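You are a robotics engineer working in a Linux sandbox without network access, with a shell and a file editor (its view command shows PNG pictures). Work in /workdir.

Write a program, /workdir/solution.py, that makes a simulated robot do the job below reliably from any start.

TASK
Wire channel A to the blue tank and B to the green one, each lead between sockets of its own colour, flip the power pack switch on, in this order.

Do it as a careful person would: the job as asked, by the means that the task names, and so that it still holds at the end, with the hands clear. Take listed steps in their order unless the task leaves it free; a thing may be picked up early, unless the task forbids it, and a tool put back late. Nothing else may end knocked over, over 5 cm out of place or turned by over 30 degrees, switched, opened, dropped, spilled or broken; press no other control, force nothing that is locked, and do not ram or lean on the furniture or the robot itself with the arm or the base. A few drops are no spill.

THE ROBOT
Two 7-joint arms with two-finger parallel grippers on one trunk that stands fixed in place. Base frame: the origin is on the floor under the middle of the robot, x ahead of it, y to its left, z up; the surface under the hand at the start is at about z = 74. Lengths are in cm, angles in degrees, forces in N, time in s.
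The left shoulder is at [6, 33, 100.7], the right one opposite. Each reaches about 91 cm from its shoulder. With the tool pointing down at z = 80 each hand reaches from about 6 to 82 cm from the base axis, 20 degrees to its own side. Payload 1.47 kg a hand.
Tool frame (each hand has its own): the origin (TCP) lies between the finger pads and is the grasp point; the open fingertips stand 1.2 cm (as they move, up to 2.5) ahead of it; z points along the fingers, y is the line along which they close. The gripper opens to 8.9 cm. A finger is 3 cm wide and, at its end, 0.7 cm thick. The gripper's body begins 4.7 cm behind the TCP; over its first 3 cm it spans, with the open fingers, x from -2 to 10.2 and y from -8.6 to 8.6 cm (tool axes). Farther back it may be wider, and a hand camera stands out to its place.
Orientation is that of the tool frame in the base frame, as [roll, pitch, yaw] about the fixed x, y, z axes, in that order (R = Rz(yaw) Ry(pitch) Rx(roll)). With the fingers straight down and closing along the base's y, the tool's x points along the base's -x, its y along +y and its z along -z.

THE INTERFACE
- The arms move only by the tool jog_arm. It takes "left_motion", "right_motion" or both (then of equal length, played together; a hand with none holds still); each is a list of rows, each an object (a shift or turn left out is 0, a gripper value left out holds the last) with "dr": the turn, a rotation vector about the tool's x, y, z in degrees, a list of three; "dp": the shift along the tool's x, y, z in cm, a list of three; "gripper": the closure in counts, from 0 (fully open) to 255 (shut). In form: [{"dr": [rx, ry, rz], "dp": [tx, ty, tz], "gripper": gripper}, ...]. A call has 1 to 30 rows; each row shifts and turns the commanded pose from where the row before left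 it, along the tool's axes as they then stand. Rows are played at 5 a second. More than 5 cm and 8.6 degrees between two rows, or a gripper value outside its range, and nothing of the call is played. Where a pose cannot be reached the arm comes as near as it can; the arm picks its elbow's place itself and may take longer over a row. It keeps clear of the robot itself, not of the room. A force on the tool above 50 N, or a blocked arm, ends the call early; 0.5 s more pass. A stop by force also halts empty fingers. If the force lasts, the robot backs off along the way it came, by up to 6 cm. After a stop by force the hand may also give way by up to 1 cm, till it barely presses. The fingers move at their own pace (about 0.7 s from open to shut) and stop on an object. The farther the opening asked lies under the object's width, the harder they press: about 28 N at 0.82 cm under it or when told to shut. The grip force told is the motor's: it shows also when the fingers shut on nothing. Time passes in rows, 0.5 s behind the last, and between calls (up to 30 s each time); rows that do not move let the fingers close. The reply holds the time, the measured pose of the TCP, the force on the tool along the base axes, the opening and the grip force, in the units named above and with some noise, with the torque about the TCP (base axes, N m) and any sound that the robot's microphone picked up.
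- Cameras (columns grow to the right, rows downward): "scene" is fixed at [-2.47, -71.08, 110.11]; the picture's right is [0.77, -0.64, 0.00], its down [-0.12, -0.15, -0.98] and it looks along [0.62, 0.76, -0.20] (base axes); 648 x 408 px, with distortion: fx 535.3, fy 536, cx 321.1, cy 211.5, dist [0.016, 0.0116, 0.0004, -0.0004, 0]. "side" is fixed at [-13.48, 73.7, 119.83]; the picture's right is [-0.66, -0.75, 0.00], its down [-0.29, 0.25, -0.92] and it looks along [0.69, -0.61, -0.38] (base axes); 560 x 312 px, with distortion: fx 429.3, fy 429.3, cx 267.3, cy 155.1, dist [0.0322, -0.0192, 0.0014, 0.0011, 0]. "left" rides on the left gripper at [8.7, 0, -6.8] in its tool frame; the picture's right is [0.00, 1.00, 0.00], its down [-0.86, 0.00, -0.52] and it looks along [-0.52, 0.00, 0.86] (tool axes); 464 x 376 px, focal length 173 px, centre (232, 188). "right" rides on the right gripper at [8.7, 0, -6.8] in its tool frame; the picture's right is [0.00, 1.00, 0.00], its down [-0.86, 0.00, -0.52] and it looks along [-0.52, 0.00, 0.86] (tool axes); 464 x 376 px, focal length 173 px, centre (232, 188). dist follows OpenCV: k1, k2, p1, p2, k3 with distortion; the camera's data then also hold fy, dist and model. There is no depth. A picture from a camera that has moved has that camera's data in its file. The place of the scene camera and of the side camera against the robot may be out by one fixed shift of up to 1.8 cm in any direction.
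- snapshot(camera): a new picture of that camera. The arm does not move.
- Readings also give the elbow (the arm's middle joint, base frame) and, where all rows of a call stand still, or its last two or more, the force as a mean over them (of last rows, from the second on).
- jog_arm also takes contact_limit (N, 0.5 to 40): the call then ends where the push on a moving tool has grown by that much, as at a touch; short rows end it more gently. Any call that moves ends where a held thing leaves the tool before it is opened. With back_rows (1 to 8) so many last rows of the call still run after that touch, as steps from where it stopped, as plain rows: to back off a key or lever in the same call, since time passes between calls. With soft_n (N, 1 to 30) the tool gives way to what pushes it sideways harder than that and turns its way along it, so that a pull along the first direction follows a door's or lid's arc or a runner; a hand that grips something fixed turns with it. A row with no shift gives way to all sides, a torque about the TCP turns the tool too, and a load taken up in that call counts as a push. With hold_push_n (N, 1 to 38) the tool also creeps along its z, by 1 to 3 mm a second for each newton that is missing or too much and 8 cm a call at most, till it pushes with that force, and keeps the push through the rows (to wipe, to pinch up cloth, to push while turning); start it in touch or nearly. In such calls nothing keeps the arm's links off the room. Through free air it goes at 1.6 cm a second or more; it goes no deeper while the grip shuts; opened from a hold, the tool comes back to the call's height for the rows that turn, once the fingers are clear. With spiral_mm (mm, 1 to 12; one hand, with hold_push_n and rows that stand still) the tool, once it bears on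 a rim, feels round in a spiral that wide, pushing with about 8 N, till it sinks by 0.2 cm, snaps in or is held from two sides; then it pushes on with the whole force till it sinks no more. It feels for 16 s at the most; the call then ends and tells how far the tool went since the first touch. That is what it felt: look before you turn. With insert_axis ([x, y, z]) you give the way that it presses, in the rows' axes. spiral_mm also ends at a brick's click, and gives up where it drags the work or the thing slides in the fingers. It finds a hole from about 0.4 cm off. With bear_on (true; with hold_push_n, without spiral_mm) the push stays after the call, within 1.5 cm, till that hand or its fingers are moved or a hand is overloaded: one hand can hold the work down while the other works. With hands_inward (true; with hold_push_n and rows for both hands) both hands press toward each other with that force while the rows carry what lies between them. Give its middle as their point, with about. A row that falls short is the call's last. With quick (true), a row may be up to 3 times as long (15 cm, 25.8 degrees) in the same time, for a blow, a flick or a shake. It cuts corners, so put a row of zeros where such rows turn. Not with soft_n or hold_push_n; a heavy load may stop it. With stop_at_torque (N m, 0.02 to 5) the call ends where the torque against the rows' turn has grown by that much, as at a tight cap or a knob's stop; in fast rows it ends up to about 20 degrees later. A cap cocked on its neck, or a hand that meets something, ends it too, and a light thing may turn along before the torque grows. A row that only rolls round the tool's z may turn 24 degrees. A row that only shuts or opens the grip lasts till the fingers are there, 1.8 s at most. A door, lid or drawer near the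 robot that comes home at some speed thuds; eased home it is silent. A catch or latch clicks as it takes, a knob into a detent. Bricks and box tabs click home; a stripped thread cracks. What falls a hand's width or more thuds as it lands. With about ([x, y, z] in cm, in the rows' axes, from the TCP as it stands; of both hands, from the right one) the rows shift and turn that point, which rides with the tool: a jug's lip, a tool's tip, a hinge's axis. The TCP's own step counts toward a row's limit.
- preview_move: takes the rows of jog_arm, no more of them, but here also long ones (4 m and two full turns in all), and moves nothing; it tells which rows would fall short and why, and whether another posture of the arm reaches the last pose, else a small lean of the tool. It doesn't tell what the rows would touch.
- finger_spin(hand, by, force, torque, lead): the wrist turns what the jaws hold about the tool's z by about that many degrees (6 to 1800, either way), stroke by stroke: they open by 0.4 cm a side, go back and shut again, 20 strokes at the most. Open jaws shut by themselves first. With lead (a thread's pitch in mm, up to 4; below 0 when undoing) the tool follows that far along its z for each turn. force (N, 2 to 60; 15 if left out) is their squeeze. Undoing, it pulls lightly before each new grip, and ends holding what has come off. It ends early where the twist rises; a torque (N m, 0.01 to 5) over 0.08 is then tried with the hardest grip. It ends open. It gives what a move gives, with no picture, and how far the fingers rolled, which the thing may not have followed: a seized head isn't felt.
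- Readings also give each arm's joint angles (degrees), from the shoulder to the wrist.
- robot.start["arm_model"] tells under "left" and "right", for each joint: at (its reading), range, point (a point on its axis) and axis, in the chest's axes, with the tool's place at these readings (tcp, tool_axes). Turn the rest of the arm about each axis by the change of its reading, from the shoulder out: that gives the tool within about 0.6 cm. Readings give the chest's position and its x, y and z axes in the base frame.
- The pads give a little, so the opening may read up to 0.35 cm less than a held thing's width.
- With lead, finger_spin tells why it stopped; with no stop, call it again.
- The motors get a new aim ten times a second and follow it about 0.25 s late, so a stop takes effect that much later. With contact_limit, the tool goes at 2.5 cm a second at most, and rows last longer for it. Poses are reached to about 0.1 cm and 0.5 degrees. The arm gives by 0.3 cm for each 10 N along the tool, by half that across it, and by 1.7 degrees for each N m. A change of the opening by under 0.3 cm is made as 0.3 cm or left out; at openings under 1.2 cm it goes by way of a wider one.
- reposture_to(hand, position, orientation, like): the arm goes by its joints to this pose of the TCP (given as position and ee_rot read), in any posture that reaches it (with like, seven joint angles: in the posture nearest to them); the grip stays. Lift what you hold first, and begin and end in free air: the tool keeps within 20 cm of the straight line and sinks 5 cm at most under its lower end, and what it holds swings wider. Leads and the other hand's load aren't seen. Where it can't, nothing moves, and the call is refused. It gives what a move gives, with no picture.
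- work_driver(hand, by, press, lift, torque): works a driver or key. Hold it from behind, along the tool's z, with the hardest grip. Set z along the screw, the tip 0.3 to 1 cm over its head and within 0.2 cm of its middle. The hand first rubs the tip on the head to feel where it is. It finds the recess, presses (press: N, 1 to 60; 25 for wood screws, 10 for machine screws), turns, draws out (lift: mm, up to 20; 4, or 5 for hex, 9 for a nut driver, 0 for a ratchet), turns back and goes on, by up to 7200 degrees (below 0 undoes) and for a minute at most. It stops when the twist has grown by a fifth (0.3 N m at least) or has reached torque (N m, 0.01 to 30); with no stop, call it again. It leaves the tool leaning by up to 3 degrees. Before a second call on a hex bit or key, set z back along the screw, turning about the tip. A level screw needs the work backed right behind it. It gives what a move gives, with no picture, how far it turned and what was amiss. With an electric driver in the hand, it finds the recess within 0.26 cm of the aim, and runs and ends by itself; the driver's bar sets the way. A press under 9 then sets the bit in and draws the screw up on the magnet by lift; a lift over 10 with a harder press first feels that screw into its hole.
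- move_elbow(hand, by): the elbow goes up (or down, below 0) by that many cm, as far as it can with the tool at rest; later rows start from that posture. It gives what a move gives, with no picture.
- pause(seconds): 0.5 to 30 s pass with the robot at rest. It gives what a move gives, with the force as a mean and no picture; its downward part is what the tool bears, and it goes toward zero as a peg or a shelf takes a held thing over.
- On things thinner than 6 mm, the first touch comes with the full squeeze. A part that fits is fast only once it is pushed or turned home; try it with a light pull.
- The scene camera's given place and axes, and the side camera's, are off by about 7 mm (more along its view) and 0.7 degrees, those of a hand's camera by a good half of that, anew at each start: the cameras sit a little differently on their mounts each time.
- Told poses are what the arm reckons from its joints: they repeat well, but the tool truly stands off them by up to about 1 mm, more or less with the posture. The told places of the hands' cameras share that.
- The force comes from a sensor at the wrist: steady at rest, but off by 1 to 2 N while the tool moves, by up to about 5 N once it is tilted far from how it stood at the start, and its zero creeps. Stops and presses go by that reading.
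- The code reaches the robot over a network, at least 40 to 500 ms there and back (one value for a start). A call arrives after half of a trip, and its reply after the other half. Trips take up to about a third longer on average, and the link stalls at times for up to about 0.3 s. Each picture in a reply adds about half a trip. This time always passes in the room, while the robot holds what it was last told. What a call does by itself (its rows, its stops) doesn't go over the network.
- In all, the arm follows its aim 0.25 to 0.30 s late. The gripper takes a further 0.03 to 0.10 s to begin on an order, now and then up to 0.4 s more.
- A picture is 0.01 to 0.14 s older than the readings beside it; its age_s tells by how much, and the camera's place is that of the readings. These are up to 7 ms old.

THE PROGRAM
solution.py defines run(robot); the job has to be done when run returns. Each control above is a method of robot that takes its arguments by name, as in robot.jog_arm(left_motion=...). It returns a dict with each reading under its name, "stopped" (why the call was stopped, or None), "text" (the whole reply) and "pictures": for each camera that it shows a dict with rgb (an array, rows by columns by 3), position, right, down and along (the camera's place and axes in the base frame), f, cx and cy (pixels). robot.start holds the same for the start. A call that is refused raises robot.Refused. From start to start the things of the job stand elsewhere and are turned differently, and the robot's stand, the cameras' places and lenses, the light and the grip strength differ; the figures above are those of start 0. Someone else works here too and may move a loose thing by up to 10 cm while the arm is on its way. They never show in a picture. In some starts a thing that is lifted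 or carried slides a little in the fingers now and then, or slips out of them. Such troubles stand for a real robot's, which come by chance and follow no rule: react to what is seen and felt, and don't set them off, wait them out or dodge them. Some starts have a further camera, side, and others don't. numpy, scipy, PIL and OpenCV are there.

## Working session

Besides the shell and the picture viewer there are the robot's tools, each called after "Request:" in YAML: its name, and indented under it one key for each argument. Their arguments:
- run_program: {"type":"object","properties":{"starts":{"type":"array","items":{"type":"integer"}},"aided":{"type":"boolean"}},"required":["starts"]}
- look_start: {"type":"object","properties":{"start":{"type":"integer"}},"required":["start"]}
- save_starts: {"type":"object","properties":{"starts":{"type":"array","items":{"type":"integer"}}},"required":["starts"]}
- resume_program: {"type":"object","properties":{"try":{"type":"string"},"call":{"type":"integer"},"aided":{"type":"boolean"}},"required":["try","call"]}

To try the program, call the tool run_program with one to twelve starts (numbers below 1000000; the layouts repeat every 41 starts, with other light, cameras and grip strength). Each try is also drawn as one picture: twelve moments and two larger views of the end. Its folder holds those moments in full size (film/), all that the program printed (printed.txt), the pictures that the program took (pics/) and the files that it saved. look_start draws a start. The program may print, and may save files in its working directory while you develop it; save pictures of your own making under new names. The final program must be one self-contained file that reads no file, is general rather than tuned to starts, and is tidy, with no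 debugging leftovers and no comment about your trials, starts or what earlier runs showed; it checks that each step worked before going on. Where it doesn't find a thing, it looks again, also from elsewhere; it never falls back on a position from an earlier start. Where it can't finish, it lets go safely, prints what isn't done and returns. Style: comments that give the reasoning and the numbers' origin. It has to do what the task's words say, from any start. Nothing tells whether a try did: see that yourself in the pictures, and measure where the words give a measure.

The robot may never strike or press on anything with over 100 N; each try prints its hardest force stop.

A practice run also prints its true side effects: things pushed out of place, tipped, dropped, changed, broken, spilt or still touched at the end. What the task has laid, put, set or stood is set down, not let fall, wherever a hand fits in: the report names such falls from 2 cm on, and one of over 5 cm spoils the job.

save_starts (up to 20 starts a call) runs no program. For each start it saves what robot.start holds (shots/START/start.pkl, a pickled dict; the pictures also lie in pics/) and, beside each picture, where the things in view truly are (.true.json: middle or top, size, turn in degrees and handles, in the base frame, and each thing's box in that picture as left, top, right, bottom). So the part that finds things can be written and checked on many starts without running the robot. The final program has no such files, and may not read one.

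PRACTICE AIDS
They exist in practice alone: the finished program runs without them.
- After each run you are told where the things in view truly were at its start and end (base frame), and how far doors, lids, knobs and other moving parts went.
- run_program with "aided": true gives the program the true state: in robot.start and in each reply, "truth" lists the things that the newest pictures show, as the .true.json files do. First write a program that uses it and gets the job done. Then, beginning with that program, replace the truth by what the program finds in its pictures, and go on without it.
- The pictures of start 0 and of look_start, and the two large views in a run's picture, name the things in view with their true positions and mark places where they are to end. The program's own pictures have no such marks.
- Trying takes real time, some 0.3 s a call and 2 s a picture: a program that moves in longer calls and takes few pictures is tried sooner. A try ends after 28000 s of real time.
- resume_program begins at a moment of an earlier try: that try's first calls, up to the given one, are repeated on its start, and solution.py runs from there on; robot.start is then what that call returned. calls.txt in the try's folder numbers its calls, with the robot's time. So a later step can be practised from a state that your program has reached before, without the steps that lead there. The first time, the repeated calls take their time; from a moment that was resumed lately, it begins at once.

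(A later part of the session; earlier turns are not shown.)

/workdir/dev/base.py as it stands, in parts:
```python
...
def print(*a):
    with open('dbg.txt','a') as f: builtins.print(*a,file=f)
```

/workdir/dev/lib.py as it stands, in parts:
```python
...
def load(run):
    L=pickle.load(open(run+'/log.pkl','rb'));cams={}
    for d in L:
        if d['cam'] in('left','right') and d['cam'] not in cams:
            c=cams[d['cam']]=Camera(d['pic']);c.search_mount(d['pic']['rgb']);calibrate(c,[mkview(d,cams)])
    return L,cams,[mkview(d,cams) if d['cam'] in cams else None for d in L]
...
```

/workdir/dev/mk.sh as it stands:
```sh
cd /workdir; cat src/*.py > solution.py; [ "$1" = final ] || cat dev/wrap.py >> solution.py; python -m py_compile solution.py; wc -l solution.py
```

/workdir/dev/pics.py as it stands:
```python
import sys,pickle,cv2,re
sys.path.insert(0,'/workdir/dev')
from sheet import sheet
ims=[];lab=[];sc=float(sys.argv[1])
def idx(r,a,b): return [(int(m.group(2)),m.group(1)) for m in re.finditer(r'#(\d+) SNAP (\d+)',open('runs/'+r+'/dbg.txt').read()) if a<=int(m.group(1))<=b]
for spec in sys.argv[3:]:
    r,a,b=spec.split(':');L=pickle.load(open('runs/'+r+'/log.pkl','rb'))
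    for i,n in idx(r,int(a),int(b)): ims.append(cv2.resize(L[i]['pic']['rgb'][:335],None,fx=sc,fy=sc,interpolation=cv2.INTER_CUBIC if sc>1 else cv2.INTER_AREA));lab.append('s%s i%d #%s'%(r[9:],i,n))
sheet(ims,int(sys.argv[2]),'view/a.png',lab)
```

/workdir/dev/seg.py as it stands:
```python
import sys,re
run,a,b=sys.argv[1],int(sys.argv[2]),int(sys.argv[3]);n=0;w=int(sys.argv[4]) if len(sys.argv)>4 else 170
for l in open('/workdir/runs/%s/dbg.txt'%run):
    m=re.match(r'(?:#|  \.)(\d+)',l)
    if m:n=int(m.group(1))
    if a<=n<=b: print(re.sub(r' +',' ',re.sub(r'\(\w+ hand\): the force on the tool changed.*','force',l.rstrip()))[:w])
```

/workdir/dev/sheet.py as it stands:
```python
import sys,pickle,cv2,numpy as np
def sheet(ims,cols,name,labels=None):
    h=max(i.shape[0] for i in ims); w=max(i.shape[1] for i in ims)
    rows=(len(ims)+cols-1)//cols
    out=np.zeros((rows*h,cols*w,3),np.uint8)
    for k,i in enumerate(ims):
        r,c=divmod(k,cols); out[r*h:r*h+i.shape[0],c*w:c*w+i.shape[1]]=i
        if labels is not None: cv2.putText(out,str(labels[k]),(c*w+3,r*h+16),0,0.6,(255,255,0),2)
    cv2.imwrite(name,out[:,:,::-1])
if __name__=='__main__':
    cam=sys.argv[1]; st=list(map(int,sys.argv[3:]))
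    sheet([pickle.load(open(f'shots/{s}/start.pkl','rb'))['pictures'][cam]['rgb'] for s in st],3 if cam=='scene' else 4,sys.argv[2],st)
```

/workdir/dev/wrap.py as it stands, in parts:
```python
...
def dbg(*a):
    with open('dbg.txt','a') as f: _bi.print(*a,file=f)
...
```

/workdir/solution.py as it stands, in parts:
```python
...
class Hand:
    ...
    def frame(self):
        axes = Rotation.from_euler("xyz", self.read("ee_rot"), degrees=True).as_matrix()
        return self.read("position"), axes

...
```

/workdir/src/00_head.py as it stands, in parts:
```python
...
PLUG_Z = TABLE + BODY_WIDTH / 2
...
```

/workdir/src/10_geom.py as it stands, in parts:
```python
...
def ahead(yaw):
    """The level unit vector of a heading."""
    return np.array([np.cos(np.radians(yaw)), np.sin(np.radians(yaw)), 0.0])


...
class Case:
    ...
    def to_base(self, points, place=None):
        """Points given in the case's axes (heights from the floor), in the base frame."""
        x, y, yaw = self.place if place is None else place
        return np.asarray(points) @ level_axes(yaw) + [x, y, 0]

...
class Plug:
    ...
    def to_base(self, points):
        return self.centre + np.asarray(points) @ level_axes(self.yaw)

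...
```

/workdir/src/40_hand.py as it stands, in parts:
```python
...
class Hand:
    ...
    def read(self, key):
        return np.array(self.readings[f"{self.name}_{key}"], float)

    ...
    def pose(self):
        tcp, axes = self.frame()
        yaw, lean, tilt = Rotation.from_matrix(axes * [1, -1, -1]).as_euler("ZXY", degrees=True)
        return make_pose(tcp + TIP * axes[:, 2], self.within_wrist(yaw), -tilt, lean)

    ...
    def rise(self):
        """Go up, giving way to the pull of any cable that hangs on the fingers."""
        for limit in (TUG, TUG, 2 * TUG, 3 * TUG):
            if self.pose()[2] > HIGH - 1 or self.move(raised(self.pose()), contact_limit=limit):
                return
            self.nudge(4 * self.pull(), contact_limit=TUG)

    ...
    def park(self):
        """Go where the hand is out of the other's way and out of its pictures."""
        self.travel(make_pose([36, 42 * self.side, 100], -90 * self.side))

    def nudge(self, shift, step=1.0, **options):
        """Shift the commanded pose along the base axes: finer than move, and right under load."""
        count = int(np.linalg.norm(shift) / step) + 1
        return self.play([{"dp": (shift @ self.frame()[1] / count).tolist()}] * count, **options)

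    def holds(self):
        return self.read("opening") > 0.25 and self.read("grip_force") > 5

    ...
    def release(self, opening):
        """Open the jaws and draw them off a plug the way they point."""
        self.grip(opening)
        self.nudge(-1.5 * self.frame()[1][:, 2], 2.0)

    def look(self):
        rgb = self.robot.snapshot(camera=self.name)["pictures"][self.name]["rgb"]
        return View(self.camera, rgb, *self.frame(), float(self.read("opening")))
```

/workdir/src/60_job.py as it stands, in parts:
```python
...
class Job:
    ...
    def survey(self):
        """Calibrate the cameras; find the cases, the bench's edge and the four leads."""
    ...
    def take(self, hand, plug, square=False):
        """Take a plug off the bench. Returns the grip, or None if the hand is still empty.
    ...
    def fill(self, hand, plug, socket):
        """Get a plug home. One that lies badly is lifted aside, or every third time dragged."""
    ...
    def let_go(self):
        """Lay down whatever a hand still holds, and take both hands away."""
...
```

View /workdir/view/a.png

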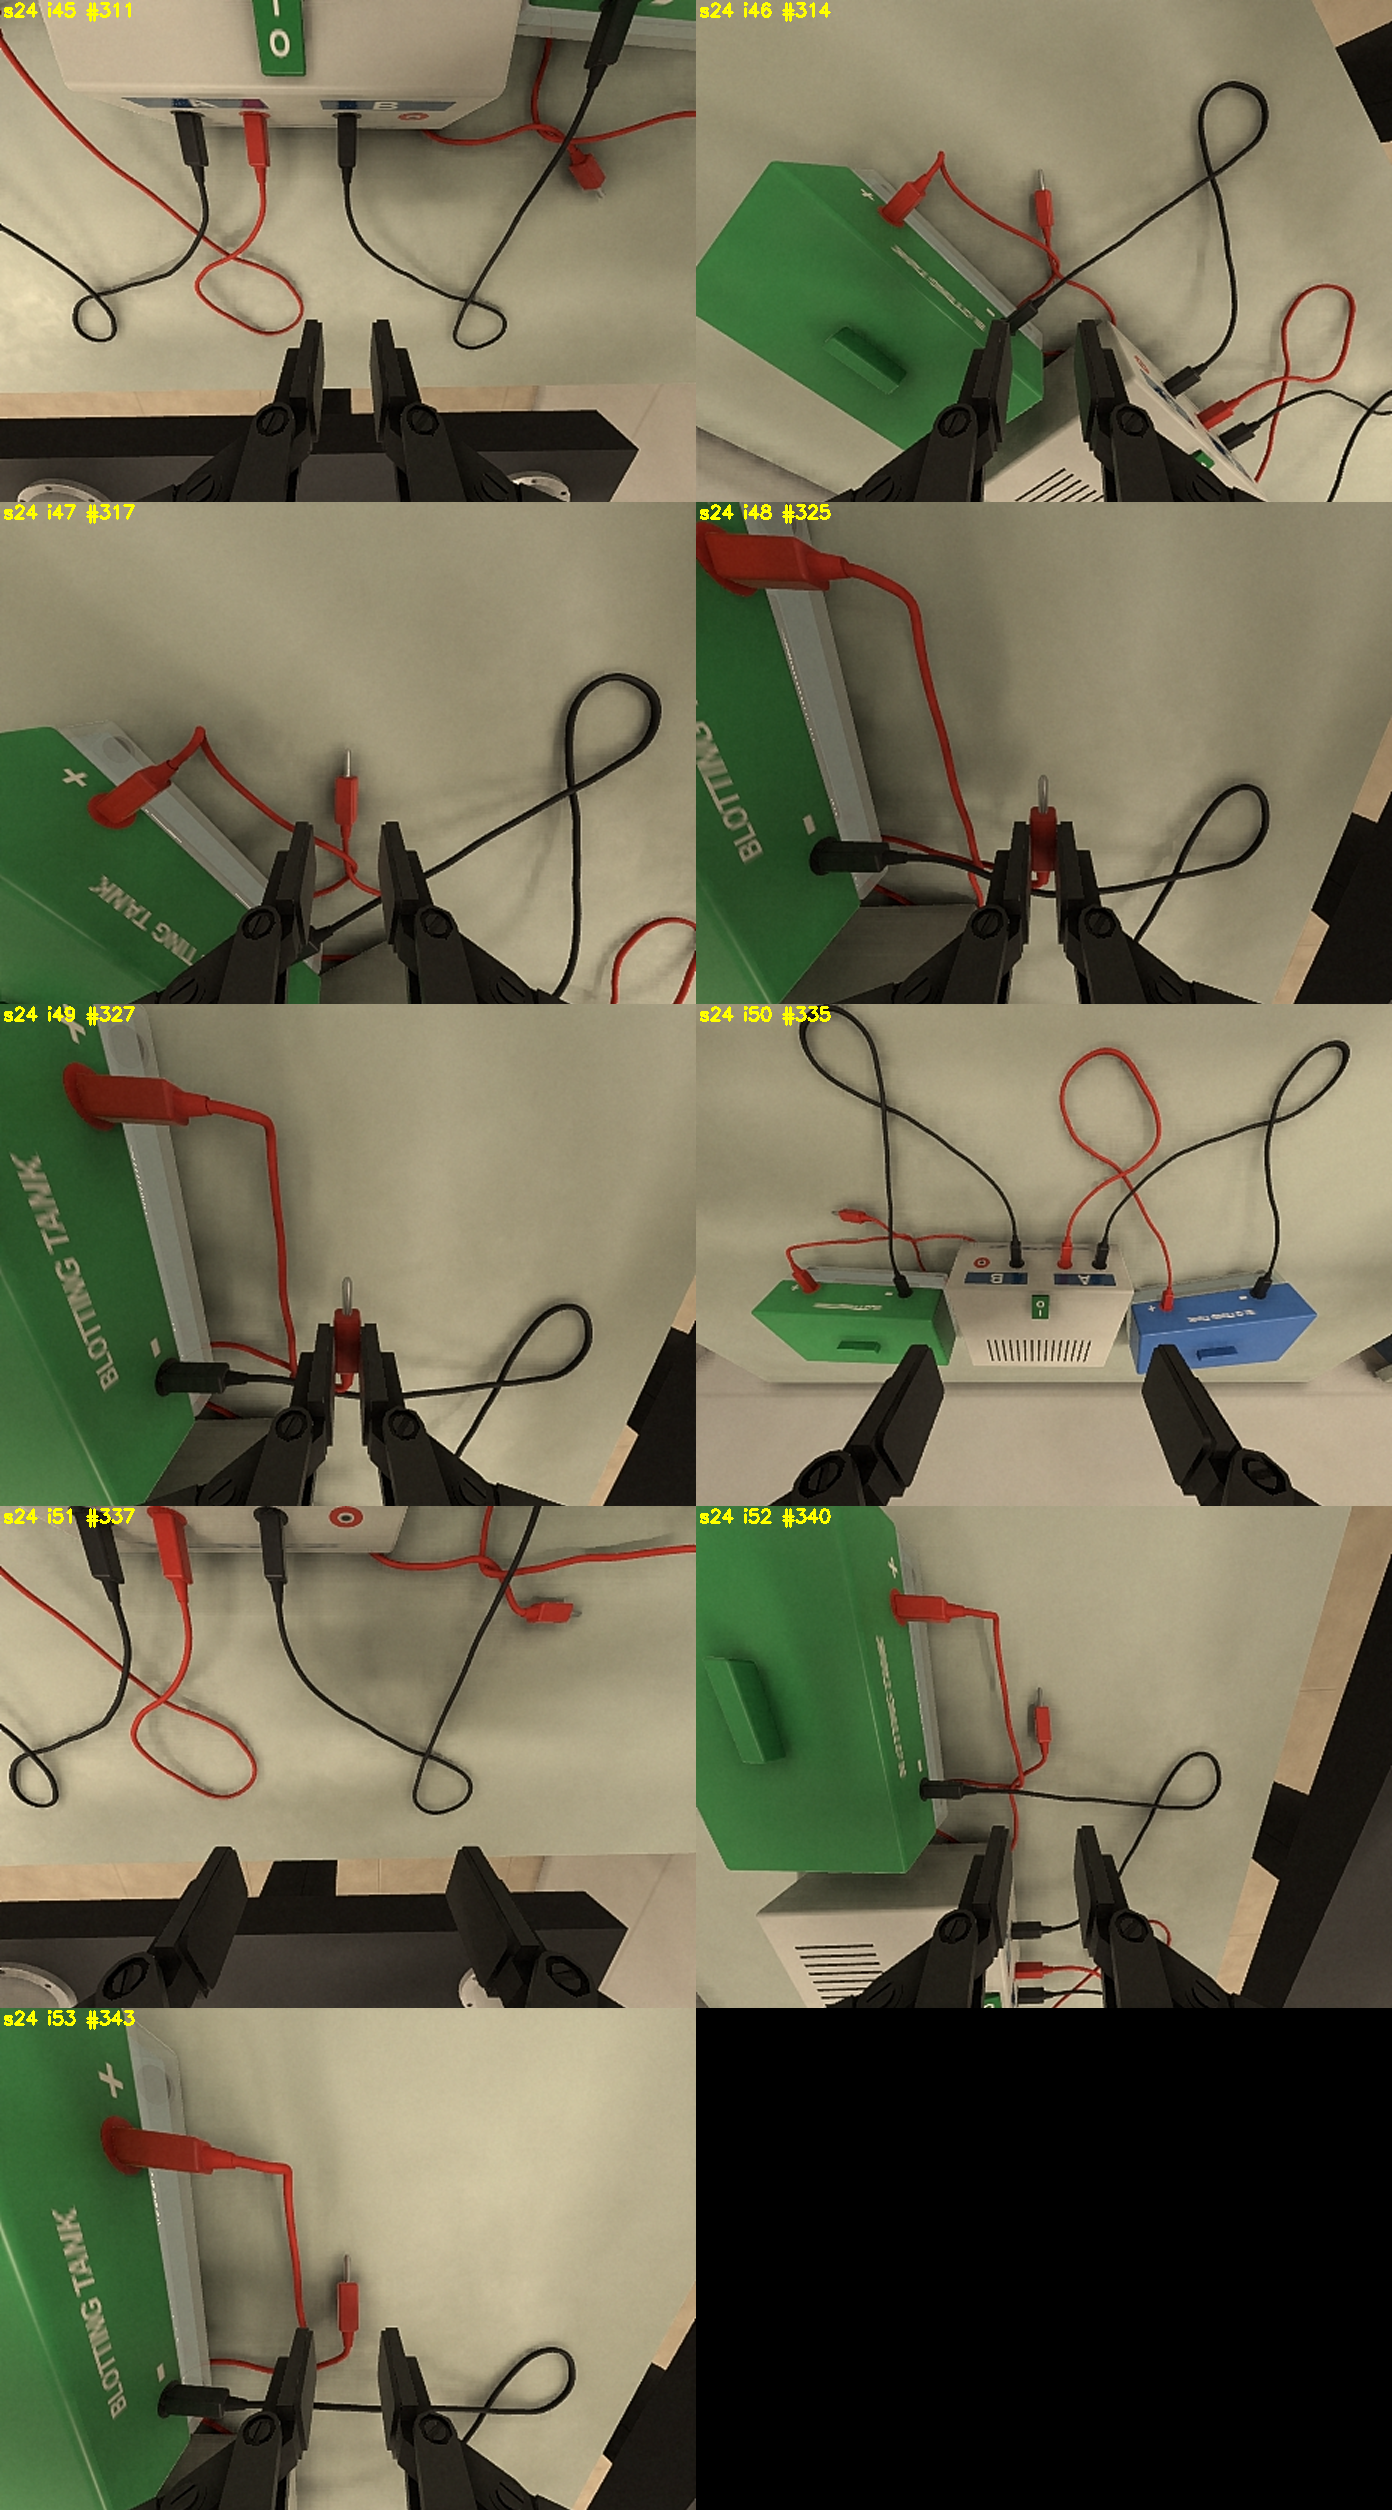

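```bash
cd /workdir && for s in 24 65 106; do echo == $s; python dev/seg.py 041_start$s 96 220 400 | grep -E "observe \[|take \[|free_spot|plan_order|stopped" | sed -E 's/<black[^>]*>//g; s/<grip[^>]*>/G/g; s/<(A|B|green|blue) [^>]*>/S/g' | cut -c1-230; done
```

```text
== 24
== plan_order [[[ S] [<red [36.74 13.11] -60> S]]] -> [[<red [36.74 13.11] -60> S] [ S]]
>> take [<red [44.09 -3.21] 123>]
== observe [] -> [<red [44.14 -3.24] 123> <red [48.32 -0.46] 122>  ]
== observe [] -> [<red [44.17 -3.21] 123> <red [48.38 -0.52] 122>  ]
== free_spot [G [44.14 -3.22 74.94] 122.85 [[<red [36.74 13.11] -60> S] [ S]]] -> [40.14 -4.22 74.6 ]
== observe [G] -> [<red [48.34 -0.49] 123>  ]
== free_spot [G [40.14 -4.22 74.6 ] 122.85 [[<red [36.74 13.11] -60> S] [ S]]] -> [40.14 -4.22 74.6 ]
>> take [<red [48.34 -0.49] 123>]
== observe [] -> [<red [40.24 -4.5 ] 132> <red [48.4 -0.65] 122>  ]
== observe [] -> [<red [40.28 -4.41] 131> <red [48.29 -0.42] 123>]
== free_spot [G [48.21 -0.46 74.89] 122.90 [[<red [36.74 13.11] -60> S] [ S]]] -> [36.21 -5.46 74.6 ]
#126 t236/351 jog l set_down/carry/move [40.73, -3.61, 81.76] [-179.9, -0.1, 123.0] F [1.7, -0.5, -1.0] op 1.2 [109 45 -71 116 52 59 135] stopped in row 5 force
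== observe [G] -> []
== free_spot [G [36.21 -5.46 74.6 ] 122.90 [[<red [36.74 13.11] -60> S] [ S]]] -> [ 43.21 -13.46 74.6 ]
== observe [G] -> [<red [41.26 -5.29] 131>  ]
== free_spot [G [ 43.21 -13.46 74.6 ] 122.90 [[<red [36.74 13.11] -60> S] [ S]]] -> [ 43.21 -13.46 74.6 ]
>> take [<red [36.74 13.11] -60>]
== observe [] -> [<red [44.61 12.66] -47> ]
== observe [] -> [<red [41.23 -5.45] 131> <red [44.54 12.67] -47>]
== plan_order [[[ S]]] -> [[ S]]
>> take []
== observe [] -> []
== observe [] -> []
== plan_order [[]] -> []
== plan_order [[[ S] [ S] [<red [41.23 -5.45] 131> S] [<red [ 43.16 -13.52] 123> S]]] -> [[<red [41.23 -5.45] 131> S] [ S] [<red [ 43.16 -13.52]
>> take [<red [41.23 -5.45] 131>]
== observe [] -> [<red [41.2 -5.4] 131> <red [ 40.75 -12.75] 129>  ]
== observe [] -> [<red [41.17 -5.27] 132>  ]
== 65
== plan_order [[[ S] [<red [36.72 13.26] -60> S]]] -> [[<red [36.72 13.26] -60> S] [ S]]
>> take [<red [44.25 -3.12] 123>]
== observe [] -> [<red [44.27 -3.29] 122> <red [48.45 -0.55] 123>  ]
== observe [] -> [<red [44.27 -3.28] 123> <red [48.49 -0.62] 122>  ]
== free_spot [G [44.23 -3.3 74.93] 122.75 [[<red [36.72 13.26] -60> S] [ S]]] -> [41.23 -5.3 74.6 ]
== observe [G] -> [<red [48.43 -0.58] 122>  ]
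== free_spot [G [41.23 -5.3 74.6 ] 122.75 [[<red [36.72 13.26] -60> S] [ S]]] -> [41.23 -5.3 74.6 ]
>> take [<red [48.43 -0.58] 122>]
== observe [] -> [<red [41.19 -5.38] 126> <red [48.41 -0.66] 123>  ]
== observe [] -> [<red [41.26 -5.3 ] 125> <red [48.44 -0.56] 122>]
== free_spot [G [48.45 -0.56 74.87] 122.70 [[<red [36.72 13.26] -60> S] [ S]]] -> [36.45 -5.56 74.6 ]
#126 t259/361 jog l set_down/carry/move [40.67, -3.88, 81.85] [179.8, -0.2, 122.8] F [1.3, -0.7, -0.5] op 1.2 [ 63 20 -17 119 8 43 164] stopped in row 5 force
== observe [G] -> []
== free_spot [G [36.45 -5.56 74.6 ] 122.70 [[<red [36.72 13.26] -60> S] [ S]]] -> [ 41.45 -12.56 74.6 ]
== observe [G] -> [<red [41.39 -5.53] 129>  ]
== free_spot [G [ 41.45 -12.56 74.6 ] 122.70 [[<red [36.72 13.26] -60> S] [ S]]] -> [ 41.45 -12.56 74.6 ]
>> take [<red [36.72 13.26] -60>]
== observe [] -> [<red [43.59 12.57] -53> ]
== observe [] -> [<red [43.5 12.69] -53>]
== plan_order [[[ S]]] -> [[ S]]
>> take []
== observe [] -> []
== observe [] -> []
== plan_order [[]] -> []
== plan_order [[[ S] [ S] [<red [41.39 -5.53] 129> S] [<red [ 41.4 -12.57] 123> S]]] -> [[<red [41.39 -5.53] 129> S] [ S] [<red [ 41.4 -
>> take [<red [41.39 -5.53] 129>]
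== observe [] -> [<red [41.44 -5.55] 129> <red [ 39.35 -11.33] 142>  ]
== observe [] -> [<red [41.4 -5.49] 128>  ]
== 106
== plan_order [[[ S] [<red [36.67 13.24] -60> S]]] -> [[<red [36.67 13.24] -60> S] [ S]]
>> take [<red [48.22 -0.62] 122>]
== observe [] -> [  <red [48.46 -0.42] 123> <red [44.27 -3.15] 123>]
== observe [] -> [<red [48.29 -0.45] 122> <red [44.11 -3.2 ] 122>]
== free_spot [G [48.31 -0.4 74.85] 122.00 [[<red [36.67 13.24] -60> S] [ S]]] -> [40.31 -5.4 74.6 ]
== observe [G] -> [  <red [44.07 -3.1 ] 120>]
== free_spot [G [40.31 -5.4 74.6 ] 122.00 [[<red [36.67 13.24] -60> S] [ S]]] -> [40.31 -5.4 74.6 ]
>> take [<red [44.07 -3.1 ] 120>]
== observe [] -> [  <red [40.32 -5.09] 134> <red [43.96 -2.81] 117>]
== observe [] -> [ <red [43.97 -2.88] 117>]
== free_spot [G [43.96 -2.84 74.92] 116.62 [[<red [36.67 13.24] -60> S] [ S]]] -> [ 39.96 -11.84 74.6 ]
== observe [G] -> [ ]
== free_spot [G [ 39.96 -11.84 74.6 ] 116.62 [[<red [36.67 13.24] -60> S] [ S]]] -> [ 39.96 -11.84 74.6 ]
>> take [<red [36.67 13.24] -60>]
== observe [] -> [ <red [43.76 12.53] -53>]
== observe [] -> [<red [43.59 12.59] -53>]
== plan_order [[[ S]]] -> [[ S]]
>> take []
== observe [] -> []
== observe [] -> []
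== plan_order [[]] -> []
== plan_order [[[ S] [ S] [<red [ 40.02 -11.83] 117> S] [<red [40.32 -5.09] 134> S]]] -> [[<red [ 40.02 -11.83] 117> S] [ S] [<black [ 37.18
>> take [<red [ 40.02 -11.83] 117>]
== observe [] -> [  <red [ 39.95 -11.87] 121> <red [ 38.36 -16.04] 177>]
== observe [] -> [  <red [ 40.07 -11.73] 125> <red [ 38.55 -15.92] 179>]
== free_spot [G [ 38.55 -15.86 74.82] 179.10 []] -> [ 42.55 -21.86 74.6 ]
== observe [G] -> [  <red [ 40.06 -11.85] 123>]
== free_spot [G [ 42.55 -21.86 74.6 ] 179.10 []] -> [ 42.55 -23.86 74.6 ]
== observe [G] -> [  <red [ 40. -11.86] 123>]
== free_spot [G [ 42.55 -23.86 74.6 ] 179.10 []] -> [ 42.55 -23.86 74.6 ]
```

```bash
cd /workdir && python dev/pics.py 1.0 3 041_start24:96:222
```

```text
(no output)
```

View /workdir/view/a.png

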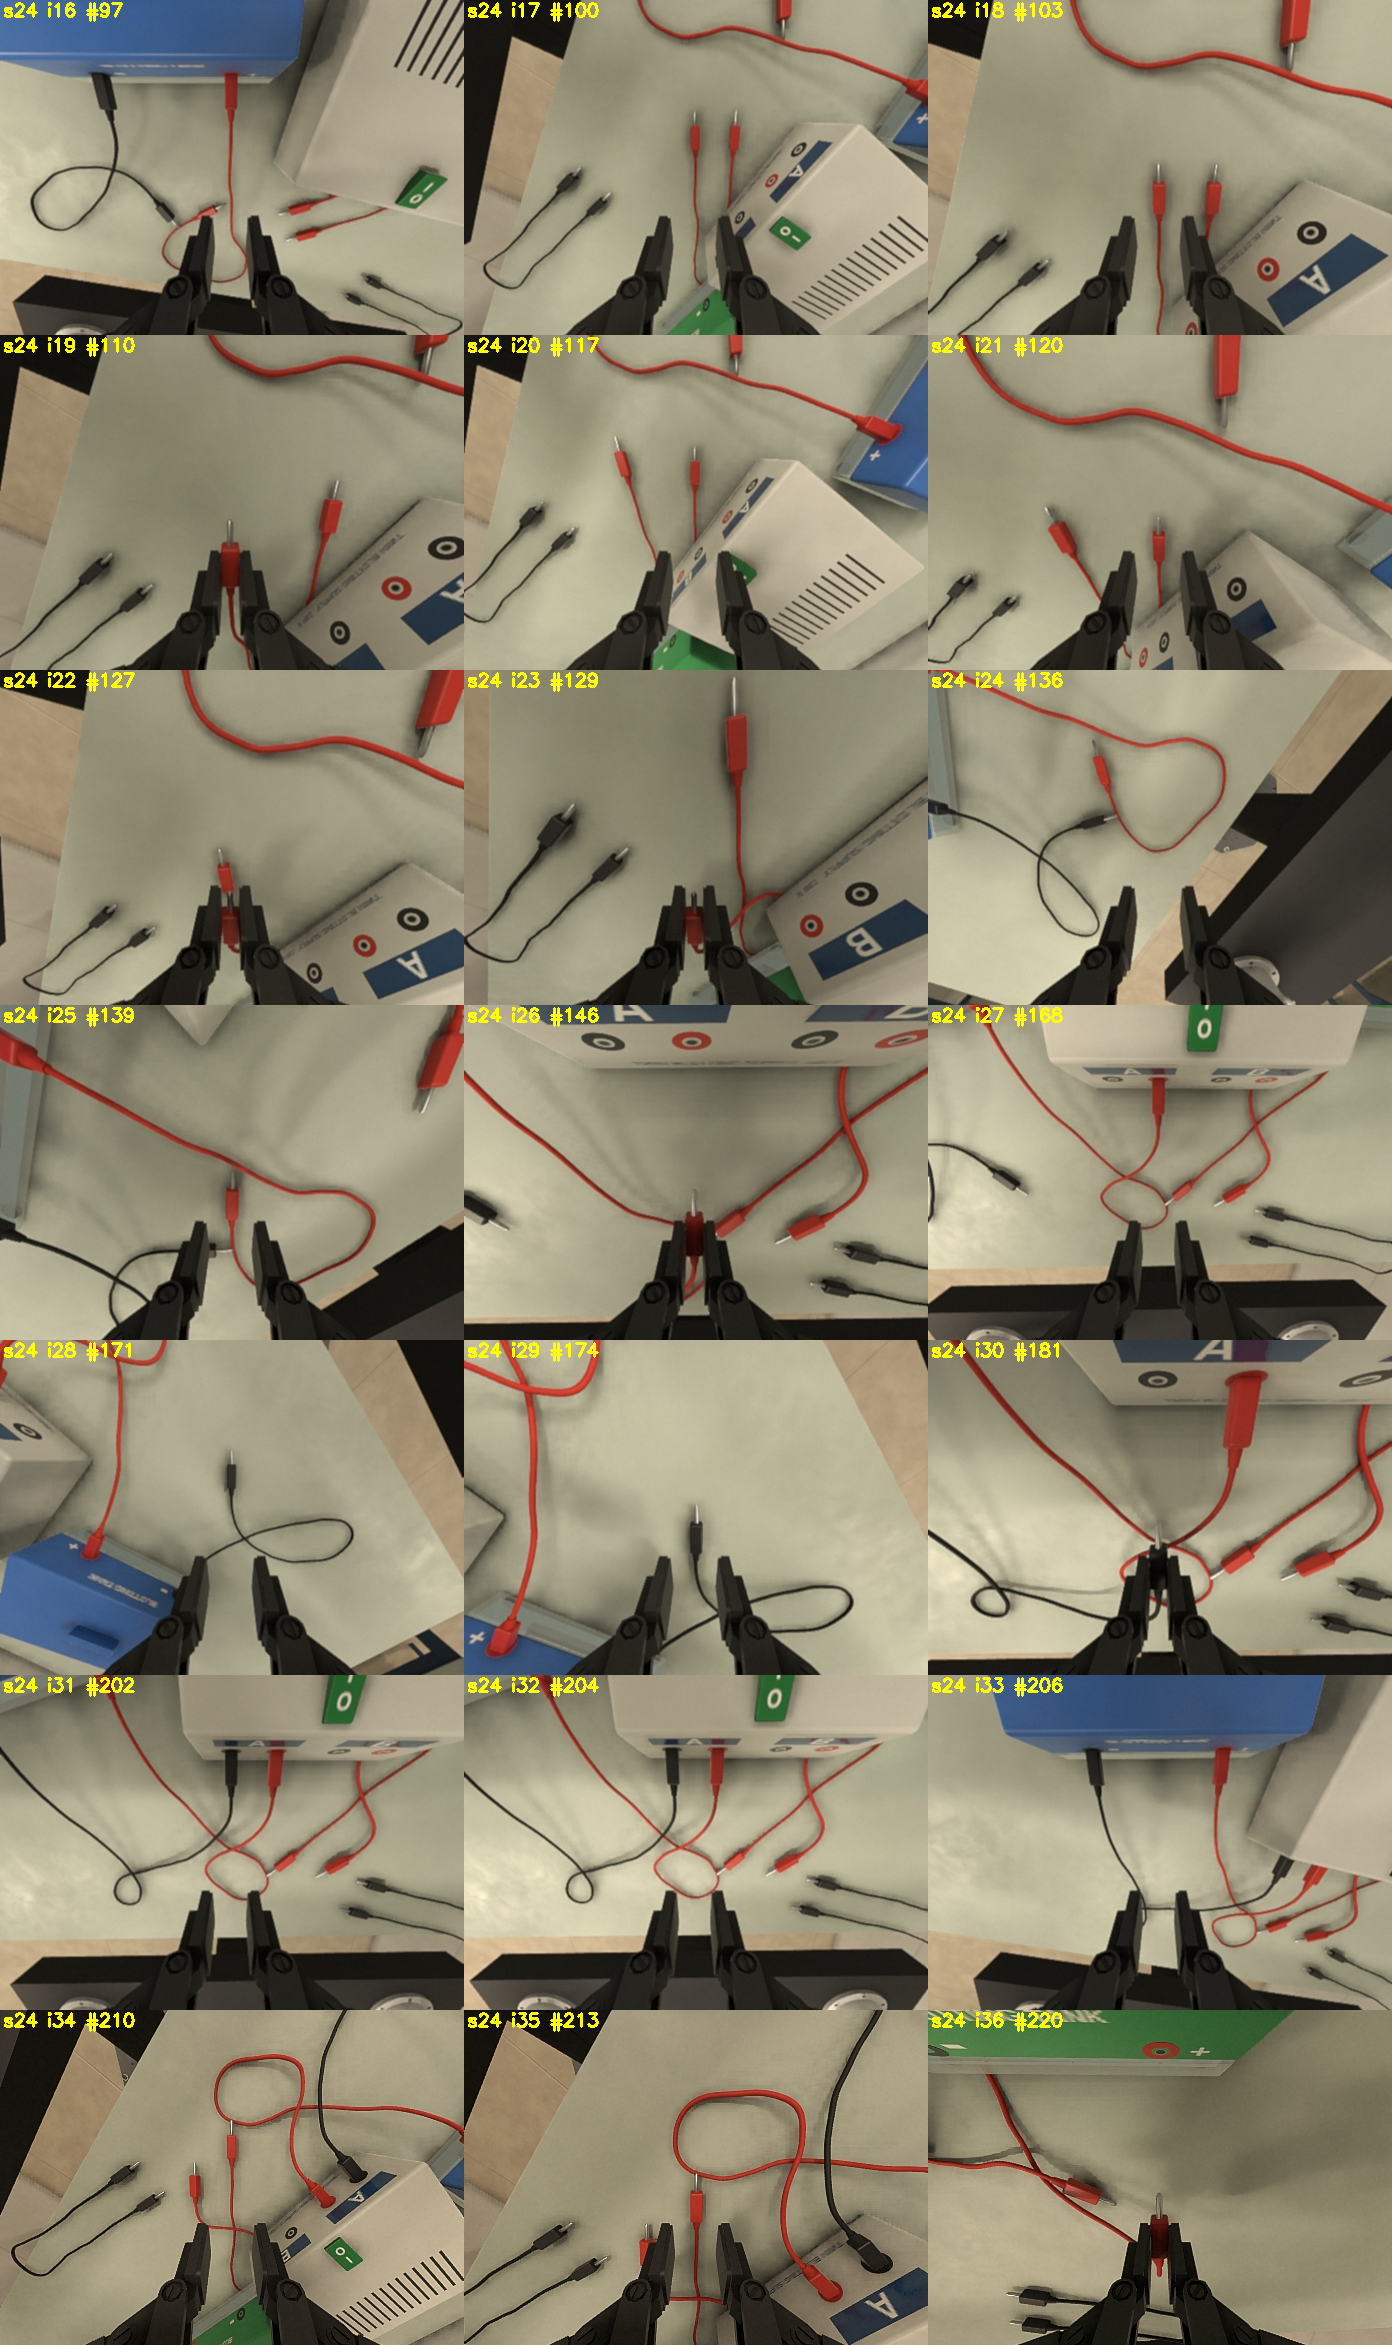

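```bash
cd /workdir && ls runs | grep -E "start24|start65" ; python dev/sum.py 030 | grep -A12 start24 | cut -c1-1500
```

```text
030_start24
039_start24
039_start65
040_start24
041_start24
041_start65
030_start24 t 1216/2306 
 #11  BLUE BLACK: T s0.02 [p8 r5 t9.0 d1.64 F22,2,10 M5,-6 ok] 
 #45  T set_down#56 BLUE RED: T s-0.26 [p3 r5 t9.0 d1.71 F21,4,8 M-4,6 ok] 
 #96  T set_down#107 t(l0,t0,z74.1) set_down#124 <#126 set_down/carry stopped in row 5 (left> <#127 make_way/set_down stopped in row 2 (left> A RED: T s-0.18 [p7 r5 t9.1 d1.60 F23,4,10 M-2,-8 ok] 
 #164  A BLACK: T s-0.02 [p4 r5 t9.6 d1.61 F20,5,9 M-5,-6 ok] 
 #204  GREEN RED: t(l-0,t-0,z74.1) set_down#214 T <#233 aim/carry stopped in row 3 (righ> set_down#233 <#236 set_down stopped in row 2 (righ> find_case_again#237 t(l0,t0,z74.2) set_down#252 <#257 set_down stopped in row 2 (righ> drag_out#262 <#267 drag_out/nudge/nudge stopped in row 8 (righ> take- t(l0,t0,z74.1) set_down#281 drag_out#290 <#295 drag_out/nudge/nudge stopped in row 8 (righ> take- T s0.00 [p8 r3 t10.9 d1.66 F22,-0,9 M1,0 ok] 
 #333  GREEN BLACK: T s0.02 [p4 r5 t9.1 d1.70 F21,-1,10 M-4,-2 ok] 
 #367  T set_down#378 B RED: <#397 take/nudge/nudge stopped in row 5 (righ> t(l16,t0,z74.7) set_down#397 <#398 set_down/carry stopped in row 2 (righ> drag_out#404 <#410 drag_out/nudge/nudge stopped in row 5 (righ> take- t(l10,t10,z75.0) set_down#425 <#427 set_down/carry stopped in row 6 (righ> drag_out#433 <#438 drag_out/nudge/nudge stopped in row 7 (righ> take- t(l-0,t0,z74.1) set_down#452 <#454 set_down/carry stopped in row 3 (righ> drag_out#460 <#465 drag_out/nudge/nudge stopped in row 9 (righ> <#467 drag_out/nudge/nudge stopped in row 7 (righ> take- t(l-0,t-0,z74.3) set_down#479 <#481 set_down/carry stopped in row 3 (righ> drag_out#487 <#492 drag_out/nudge/nudge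 stopped in row 9 (righ> take- t(l0,t-0,z74.2) set_down#506 <#508 set_down/carry stopped in row 3 (righ> drag_out#514 <#519 drag_out/nudge/nudge stopped in row 9 (righ> take- T s-0.04 miss miss miss miss miss miss miss miss set_down#580 <#587 set_down/carry stopped in row 4 (righ> <#588 set_down stopped in row 2 (righ> drag_out#593 <#598 drag_out/nudge/nudge stopped in row 5 (righ> take-
   Stopped: the red plug would not go home at B. Not done: wiring channel B to the green tank, switching the power pack on
030_start25 t 612/950 
 #11  BLUE BLACK: T s0.04 [p3 r5 t8.5 d1.70 F21,-0,9 M-3,-7 ok] 
 #44  BLUE RED: T s0.00 [p3 r5 t9.6 d1.65 F22,1,9 M-6,7 ok] 
 #78  A BLACK: T s0.06 [p6 r6 t7.6 d1.66 F23,4,10 M3,-7 ok] 
```

```bash
cd /workdir && cat > dev/x24.py <<'E'

def _x(robot):
    job=Job(robot); job.survey(); b=job.bench
    L,R=job.hands; L.park()
    near,far=job.leads['red'][1]
    green=b.tanks[1].sockets[1]; B=b.pack.sockets[3]
    f=robot.start['pictures']['left']['f']; dbg('f',f)
    mode=MODES[min(MODES,key=lambda k:abs(k-f))]
    dbg('mode',mode)
    try:
        if mode==0:
            job.fill(R,near,green); job.fill(R,far,B)
        elif mode==1:
            job.fill(R,far,B); job.fill(R,near,green)
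        else:
            for plug,way in ((far,ahead(135)),(near,ahead(135)),(far,ahead(135))):
                for _ in range(3):
                    g=job.take(R,plug)
                    if g: break
                z=R.read('contact_force')
                for i in range(16):
                    R.nudge(0.5*way,0.25)
                    F=R.read('contact_force')-z; dbg('PULL',i,R.pose()[:3],F,np.linalg.norm(F).round(1))
                    if np.linalg.norm(F)>9 or not R.holds(): break
                R.nudge(-1*way,0.25)
                plug.centre=np.r_[g.to_base([0,0,0],R.pose())[:2],PLUG_Z]
                R.release(2.0); R.rise(); R.look()
    except Trouble as t: print(t)
    job.let_go()
_run=_x
E
python - <<'E'
import json
for s in (24,65,106):
    print(json.load(open(f'/workdir/runs/041_start{s}/pics/000_left.json')).get('f'))
E
ls runs/041_start24/pics | head
```

```text
173.0
173.0
173.0
000_left.json
000_left.png
000_right.json
000_right.png
000_scene.json
000_scene.png
000_side.json
000_side.png
001_left.json
001_left.png
```

```bash
cd /workdir && python - <<'E'
import json
m={}
for i,s in enumerate((24,65,106)):
    j=json.load(open(f'/workdir/runs/041_start{s}/pics/000_scene.json')); m[round(j['position'][0],2)]=i
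print(m)
s=open('dev/x24.py').read().replace("robot.start['pictures']['left']['f']","robot.start['pictures']['scene']['position'][0]")
open('dev/x24.py','w').write(f'MODES={m}\n'+s)
E
sh dev/mk.sh; cat dev/x24.py >> solution.py
```

```text
{5.7: 0, 21.36: 1, 14.96: 2}
1582 solution.py
```

Request:
run_program:
  starts: [24,65,106]
  aided: true

```text
start 24: the program ran to its end; ended at 236 s after 124 calls; force stops 0; side effects: none; picture: runs/042_start24/film.png
truly, at the start (base frame, cm): red lead middle [27.0, 25.3, 73.6]; red plug middle [32.5, 10.5, 74.6], turned -131.0 degrees; red plug middle [36.9, 12.9, 74.6], turned -158.0 degrees; black lead middle [53.1, 29.0, 74.2]; black plug middle [46.2, 15.6, 74.6], turned 59.0 degrees; black plug middle [50.5, 13.0, 74.6], turned 60.0 degrees; black lead middle [30.4, -33.2, 74.2]; black plug middle [32.4, -17.4, 74.6], turned 53.0 degrees; black plug middle [37.2, -18.8, 74.6], turned 68.0 degrees; red lead middle [54.7, -14.6, 74.2]; red plug middle [44.0, -2.9, 74.6], turned 122.0 degrees; red plug middle [48.2, -0.2, 74.6], turned 117.0 degrees; power pack switch middle [56.1, -5.1, 83.4], turned to -12.0 degrees (shut -12.0, open 12.0); green blotting tank middle [64.7, -29.8, 79.3], turned -94.0 degrees; power pack middle [62.8, -5.2, 78.6], turned -91.0 degrees
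truly, at the end (base frame, cm): red lead middle [27.0, 25.3, 73.6]; red plug middle [32.5, 10.5, 74.6], turned -131.0 degrees; red plug middle [36.9, 12.9, 74.6], turned -158.0 degrees; black lead middle [53.1, 29.0, 74.2]; black plug middle [46.2, 15.6, 74.6], turned 59.0 degrees; black plug middle [50.5, 13.0, 74.6], turned 60.0 degrees; black lead middle [30.4, -33.2, 74.2]; black plug middle [32.4, -17.4, 74.6], turned 53.0 degrees; black plug middle [37.2, -18.8, 74.6], turned 68.0 degrees; red lead middle [55.4, -23.3, 75.2]; red plug middle [57.0, -35.3, 78.8], turned 16.0 degrees; red plug middle [52.5, -12.1, 78.8], turned -118.0 degrees; power pack switch middle [56.1, -5.1, 83.4], turned to -12.0 degrees (shut -12.0, open 12.0); green blotting tank middle [64.7, -29.8, 79.3], turned -94.0 degrees; blue blotting tank middle [66.4, 20.2, 79.3], turned -77.0 degrees
truly, parts that move: power pack switch turns from -12 (shut) to 12 (open) degrees: -12 at the start, -12 to -12 on the way, -12 at the end

start 65: the program ran to its end; ended at 770 s after 305 calls; force stops 0; side effects: none; picture: runs/042_start65/film.png
truly, at the start (base frame, cm): red lead middle [27.0, 25.3, 73.6]; red plug middle [32.5, 10.5, 74.6], turned -131.0 degrees; red plug middle [36.9, 12.9, 74.6], turned -158.0 degrees; black lead middle [53.1, 29.0, 74.2]; black plug middle [46.2, 15.6, 74.6], turned 59.0 degrees; black plug middle [50.5, 13.0, 74.6], turned 60.0 degrees; black lead middle [30.4, -33.2, 74.2]; black plug middle [32.4, -17.4, 74.6], turned 53.0 degrees; black plug middle [37.2, -18.8, 74.6], turned 68.0 degrees; red lead middle [54.7, -14.6, 74.2]; red plug middle [44.0, -2.9, 74.6], turned 122.0 degrees; red plug middle [48.2, -0.2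, 74.6], turned 117.0 degrees; power pack switch middle [56.1, -5.1, 83.4], turned to -12.0 degrees (shut -12.0, open 12.0); power pack middle [62.8, -5.2, 78.6], turned -91.0 degrees; blue blotting tank middle [66.4, 20.2, 79.3], turned -77.0 degrees
truly, at the end (base frame, cm): red lead middle [27.0, 25.3, 73.6]; red plug middle [32.5, 10.5, 74.6], turned -131.0 degrees; red plug middle [36.9, 12.9, 74.6], turned -158.0 degrees; black lead middle [53.1, 29.0, 74.2]; black plug middle [46.2, 15.6, 74.6], turned 59.0 degrees; black plug middle [50.5, 13.0, 74.6], turned 60.0 degrees; black lead middle [30.4, -33.2, 74.2]; black plug middle [32.4, -17.4, 74.6], turned 53.0 degrees; black plug middle [37.2, -18.8, 74.6], turned 68.0 degrees; red lead middle [52.0, -16.3, 74.3]; red plug middle [44.4, -5.4, 74.6], turned 85.0 degrees; red plug middle [41.9, -16.6, 75.4], turned -64.0 degrees; power pack switch middle [56.1, -5.1, 83.4], turned to -12.0 degrees (shut -12.0, open 12.0); green blotting tank middle [64.7, -29.8, 79.3], turned -94.0 degrees; blue blotting tank middle [66.4, 20.2, 79.3], turned -77.0 degrees
truly, parts that move: power pack switch turns from -12 (shut) to 12 (open) degrees: -12 at the start, -12 to -12 on the way, -12 at the end
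the red plug would not go home at B

start 106: the program ran to its end; ended at 202 s after 111 calls; force stops 0; side effects: none; picture: runs/042_start106/film.png
truly, at the start (base frame, cm): red lead middle [27.0, 25.3, 73.6]; red plug middle [32.5, 10.5, 74.6], turned -131.0 degrees; red plug middle [36.9, 12.9, 74.6], turned -158.0 degrees; black lead middle [53.1, 29.0, 74.2]; black plug middle [46.2, 15.6, 74.6], turned 59.0 degrees; black plug middle [50.5, 13.0, 74.6], turned 60.0 degrees; black lead middle [30.4, -33.2, 74.2]; black plug middle [32.4, -17.4, 74.6], turned 53.0 degrees; black plug middle [37.2, -18.8, 74.6], turned 68.0 degrees; red lead middle [54.7, -14.6, 74.2]; red plug middle [44.0, -2.9, 74.6], turned 122.0 degrees; red plug middle [48.2, -0.2, 74.6], turned 117.0 degrees; power pack switch middle [56.1, -5.1, 83.4], turned to -12.0 degrees (shut -12.0, open 12.0)
truly, at the end (base frame, cm): red lead middle [27.0, 25.3, 73.6]; red plug middle [32.5, 10.5, 74.6], turned -131.0 degrees; red plug middle [36.9, 12.9, 74.6], turned -158.0 degrees; black lead middle [53.1, 29.0, 74.2]; black plug middle [46.2, 15.6, 74.6], turned 59.0 degrees; black plug middle [50.5, 13.0, 74.6], turned 60.0 degrees; black lead middle [30.4, -33.2, 74.2]; black plug middle [32.4, -17.4, 74.6], turned 53.0 degrees; black plug middle [37.2, -18.8, 74.6], turned 68.0 degrees; red lead middle [53.3, -13.4, 74.2]; red plug middle [43.6, -8.8, 74.6], turned 67.0 degrees; red plug middle [42.8, 3.6, 74.6], turned 124.0 degrees; power pack switch middle [56.1, -5.1, 83.4], turned to -12.0 degrees (shut -12.0, open 12.0); green blotting tank middle [64.7, -29.8, 79.3], turned -94.0 degrees; blue blotting tank middle [66.4, 20.2, 79.3], turned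 -77.0 degrees
truly, parts that move: power pack switch turns from -12 (shut) to 12 (open) degrees: -12 at the start, -12 to -12 on the way, -12 at the end
```

```bash
cd /workdir && python dev/sum.py 042 | cut -c1-1200; grep PULL runs/042_start106/dbg.txt | awk '{printf "%s:%s ", $2, $NF} END {print ""}'; grep -E "aim/carry" runs/042_start{24,65}/dbg.txt | cut -c1-200; python dev/pics.py 1.0 3 042_start24:18:124
```

```text
042_start106 t 202/268 t(l0,t0,z74.1) T t(l-0,t-0,z74.1)
   
042_start24 t 236/347 GREEN RED: T s0.02 [p8 r5 t8.9 d1.68 F20,1,9 M-1,-1 ok] B RED: t(l-0,t-0,z74.1) set_down#56 T <#75 aim/carry stopped in row 18 (rig> set_down#75 find_case_again#79 T s0.14 [p6 r4 t10.3 d1.67 F19,-2,8 M-2,-3 ok]
   
042_start65 t 770/1334 B RED: t(l0,t0,z74.2) set_down#21 T <#40 aim/carry stopped in row 24 (rig> set_down#40 <#41 set_down/carry stopped in row 2 (righ> <#43 set_down/carry stopped in row 2 (righ> <#45 set_down/carry stopped in row 2 (righ> <#47 set_down/carry stopped in row 2 (righ> <#49 set_down/carry stopped in row 2 (righ> find_case_again#52 t(l0,t10,z74.4) set_down#69 <#71 set_down/carry stopped in row 3 (righ> <#73 set_down/carry stopped in row 4 (righ> <#75 set_down/carry stopped in row 3 (righ> t(l0,t0,z74.1) set_down#92 <#94 set_down/carry stopped in row 3 (righ> drag_out#103 <#108 drag_out/nudge/nudge stopped in row 5 (righ> take- t(l0,t-0,z74.1) set_down#124 <#126 set_down/carry stopped in row 3 (righ> t(l-0,t0,z74.1) set_down#143 <#145 set_down/carry stopped in row 3 (righ> drag_out#154 <#159 drag_out/nudge/nudge stopped in row 8 (righ> take- t(l-0,t-0,z74.1) set_down#175 <#177 set_down/carry stopped in row 4 (righ> <#179 set_down/carry stopped in row 4 (righ> <#183 set_down/carry stopped in row 3 (righ> <#187 set_down stopped in row 2 (righ>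 <#199 take/nudge/nudge stopped in row 7 (righ> <#202 take/nudge/nudge stopped in row 5 (righ> t(l0,t0,z74.4) set_down#202 <#203 
   the red plug would not go home at B
0:0.5 1:0.7 2:0.6 3:0.8 4:0.6 5:0.6 6:0.6 7:0.6 8:0.5 9:0.9 10:1.2 11:1.4 12:1.5 13:3.1 14:3.5 15:3.9 0:0.4 1:0.2 2:0.3 3:0.7 4:0.3 5:0.6 6:0.9 7:1.0 8:2.7 9:2.7 10:3.0 11:2.9 12:1.8 13:1.8 14:1.7 15:2.2 0:0.5 1:0.9 2:1.0 3:1.0 4:1.3 5:1.6 6:1.9 7:1.2 8:1.3 9:1.2 10:1.4 11:1.4 12:1.7 13:1.9 14:1.8 15:2.0 
runs/042_start24/dbg.txt:#23 t63/100 jog r plug_in/aim/carry/move [46.73, -34.55, 81.61] [-179.8, -10.0, -4.7] F [-0.3, 0.3, -0.1] op 1.2 [ 94   8 -93 150  20  22 -12]  
runs/042_start24/dbg.txt:#75 t148/223 jog r plug_in/aim/carry/move [42.75, -8.97, 81.84] [179.8, -11.0, 41.2] F [3.6, -0.2, -2.2] op 1.2 [ 140  -12 -110  144  -24   23    8] stopped in row 18 (right h
runs/042_start24/dbg.txt:#98 t205/304 jog r plug_in/aim/carry/move [46.43, -12.08, 81.64] [179.8, -10.0, -0.9] F [-0.7, 0.3, -0.1] op 1.2 [ 154  -13 -127  138  -32   29   54]  
runs/042_start65/dbg.txt:#40 t99/141 jog r plug_in/aim/carry/move [42.67, -11.77, 81.75] [-179.7, -10.5, 1.0] F [1.1, 0.5, -1.1] op 1.2 [ 94   4 -62 146  -4  23  35] stopped in row 24 (right hand): th
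```

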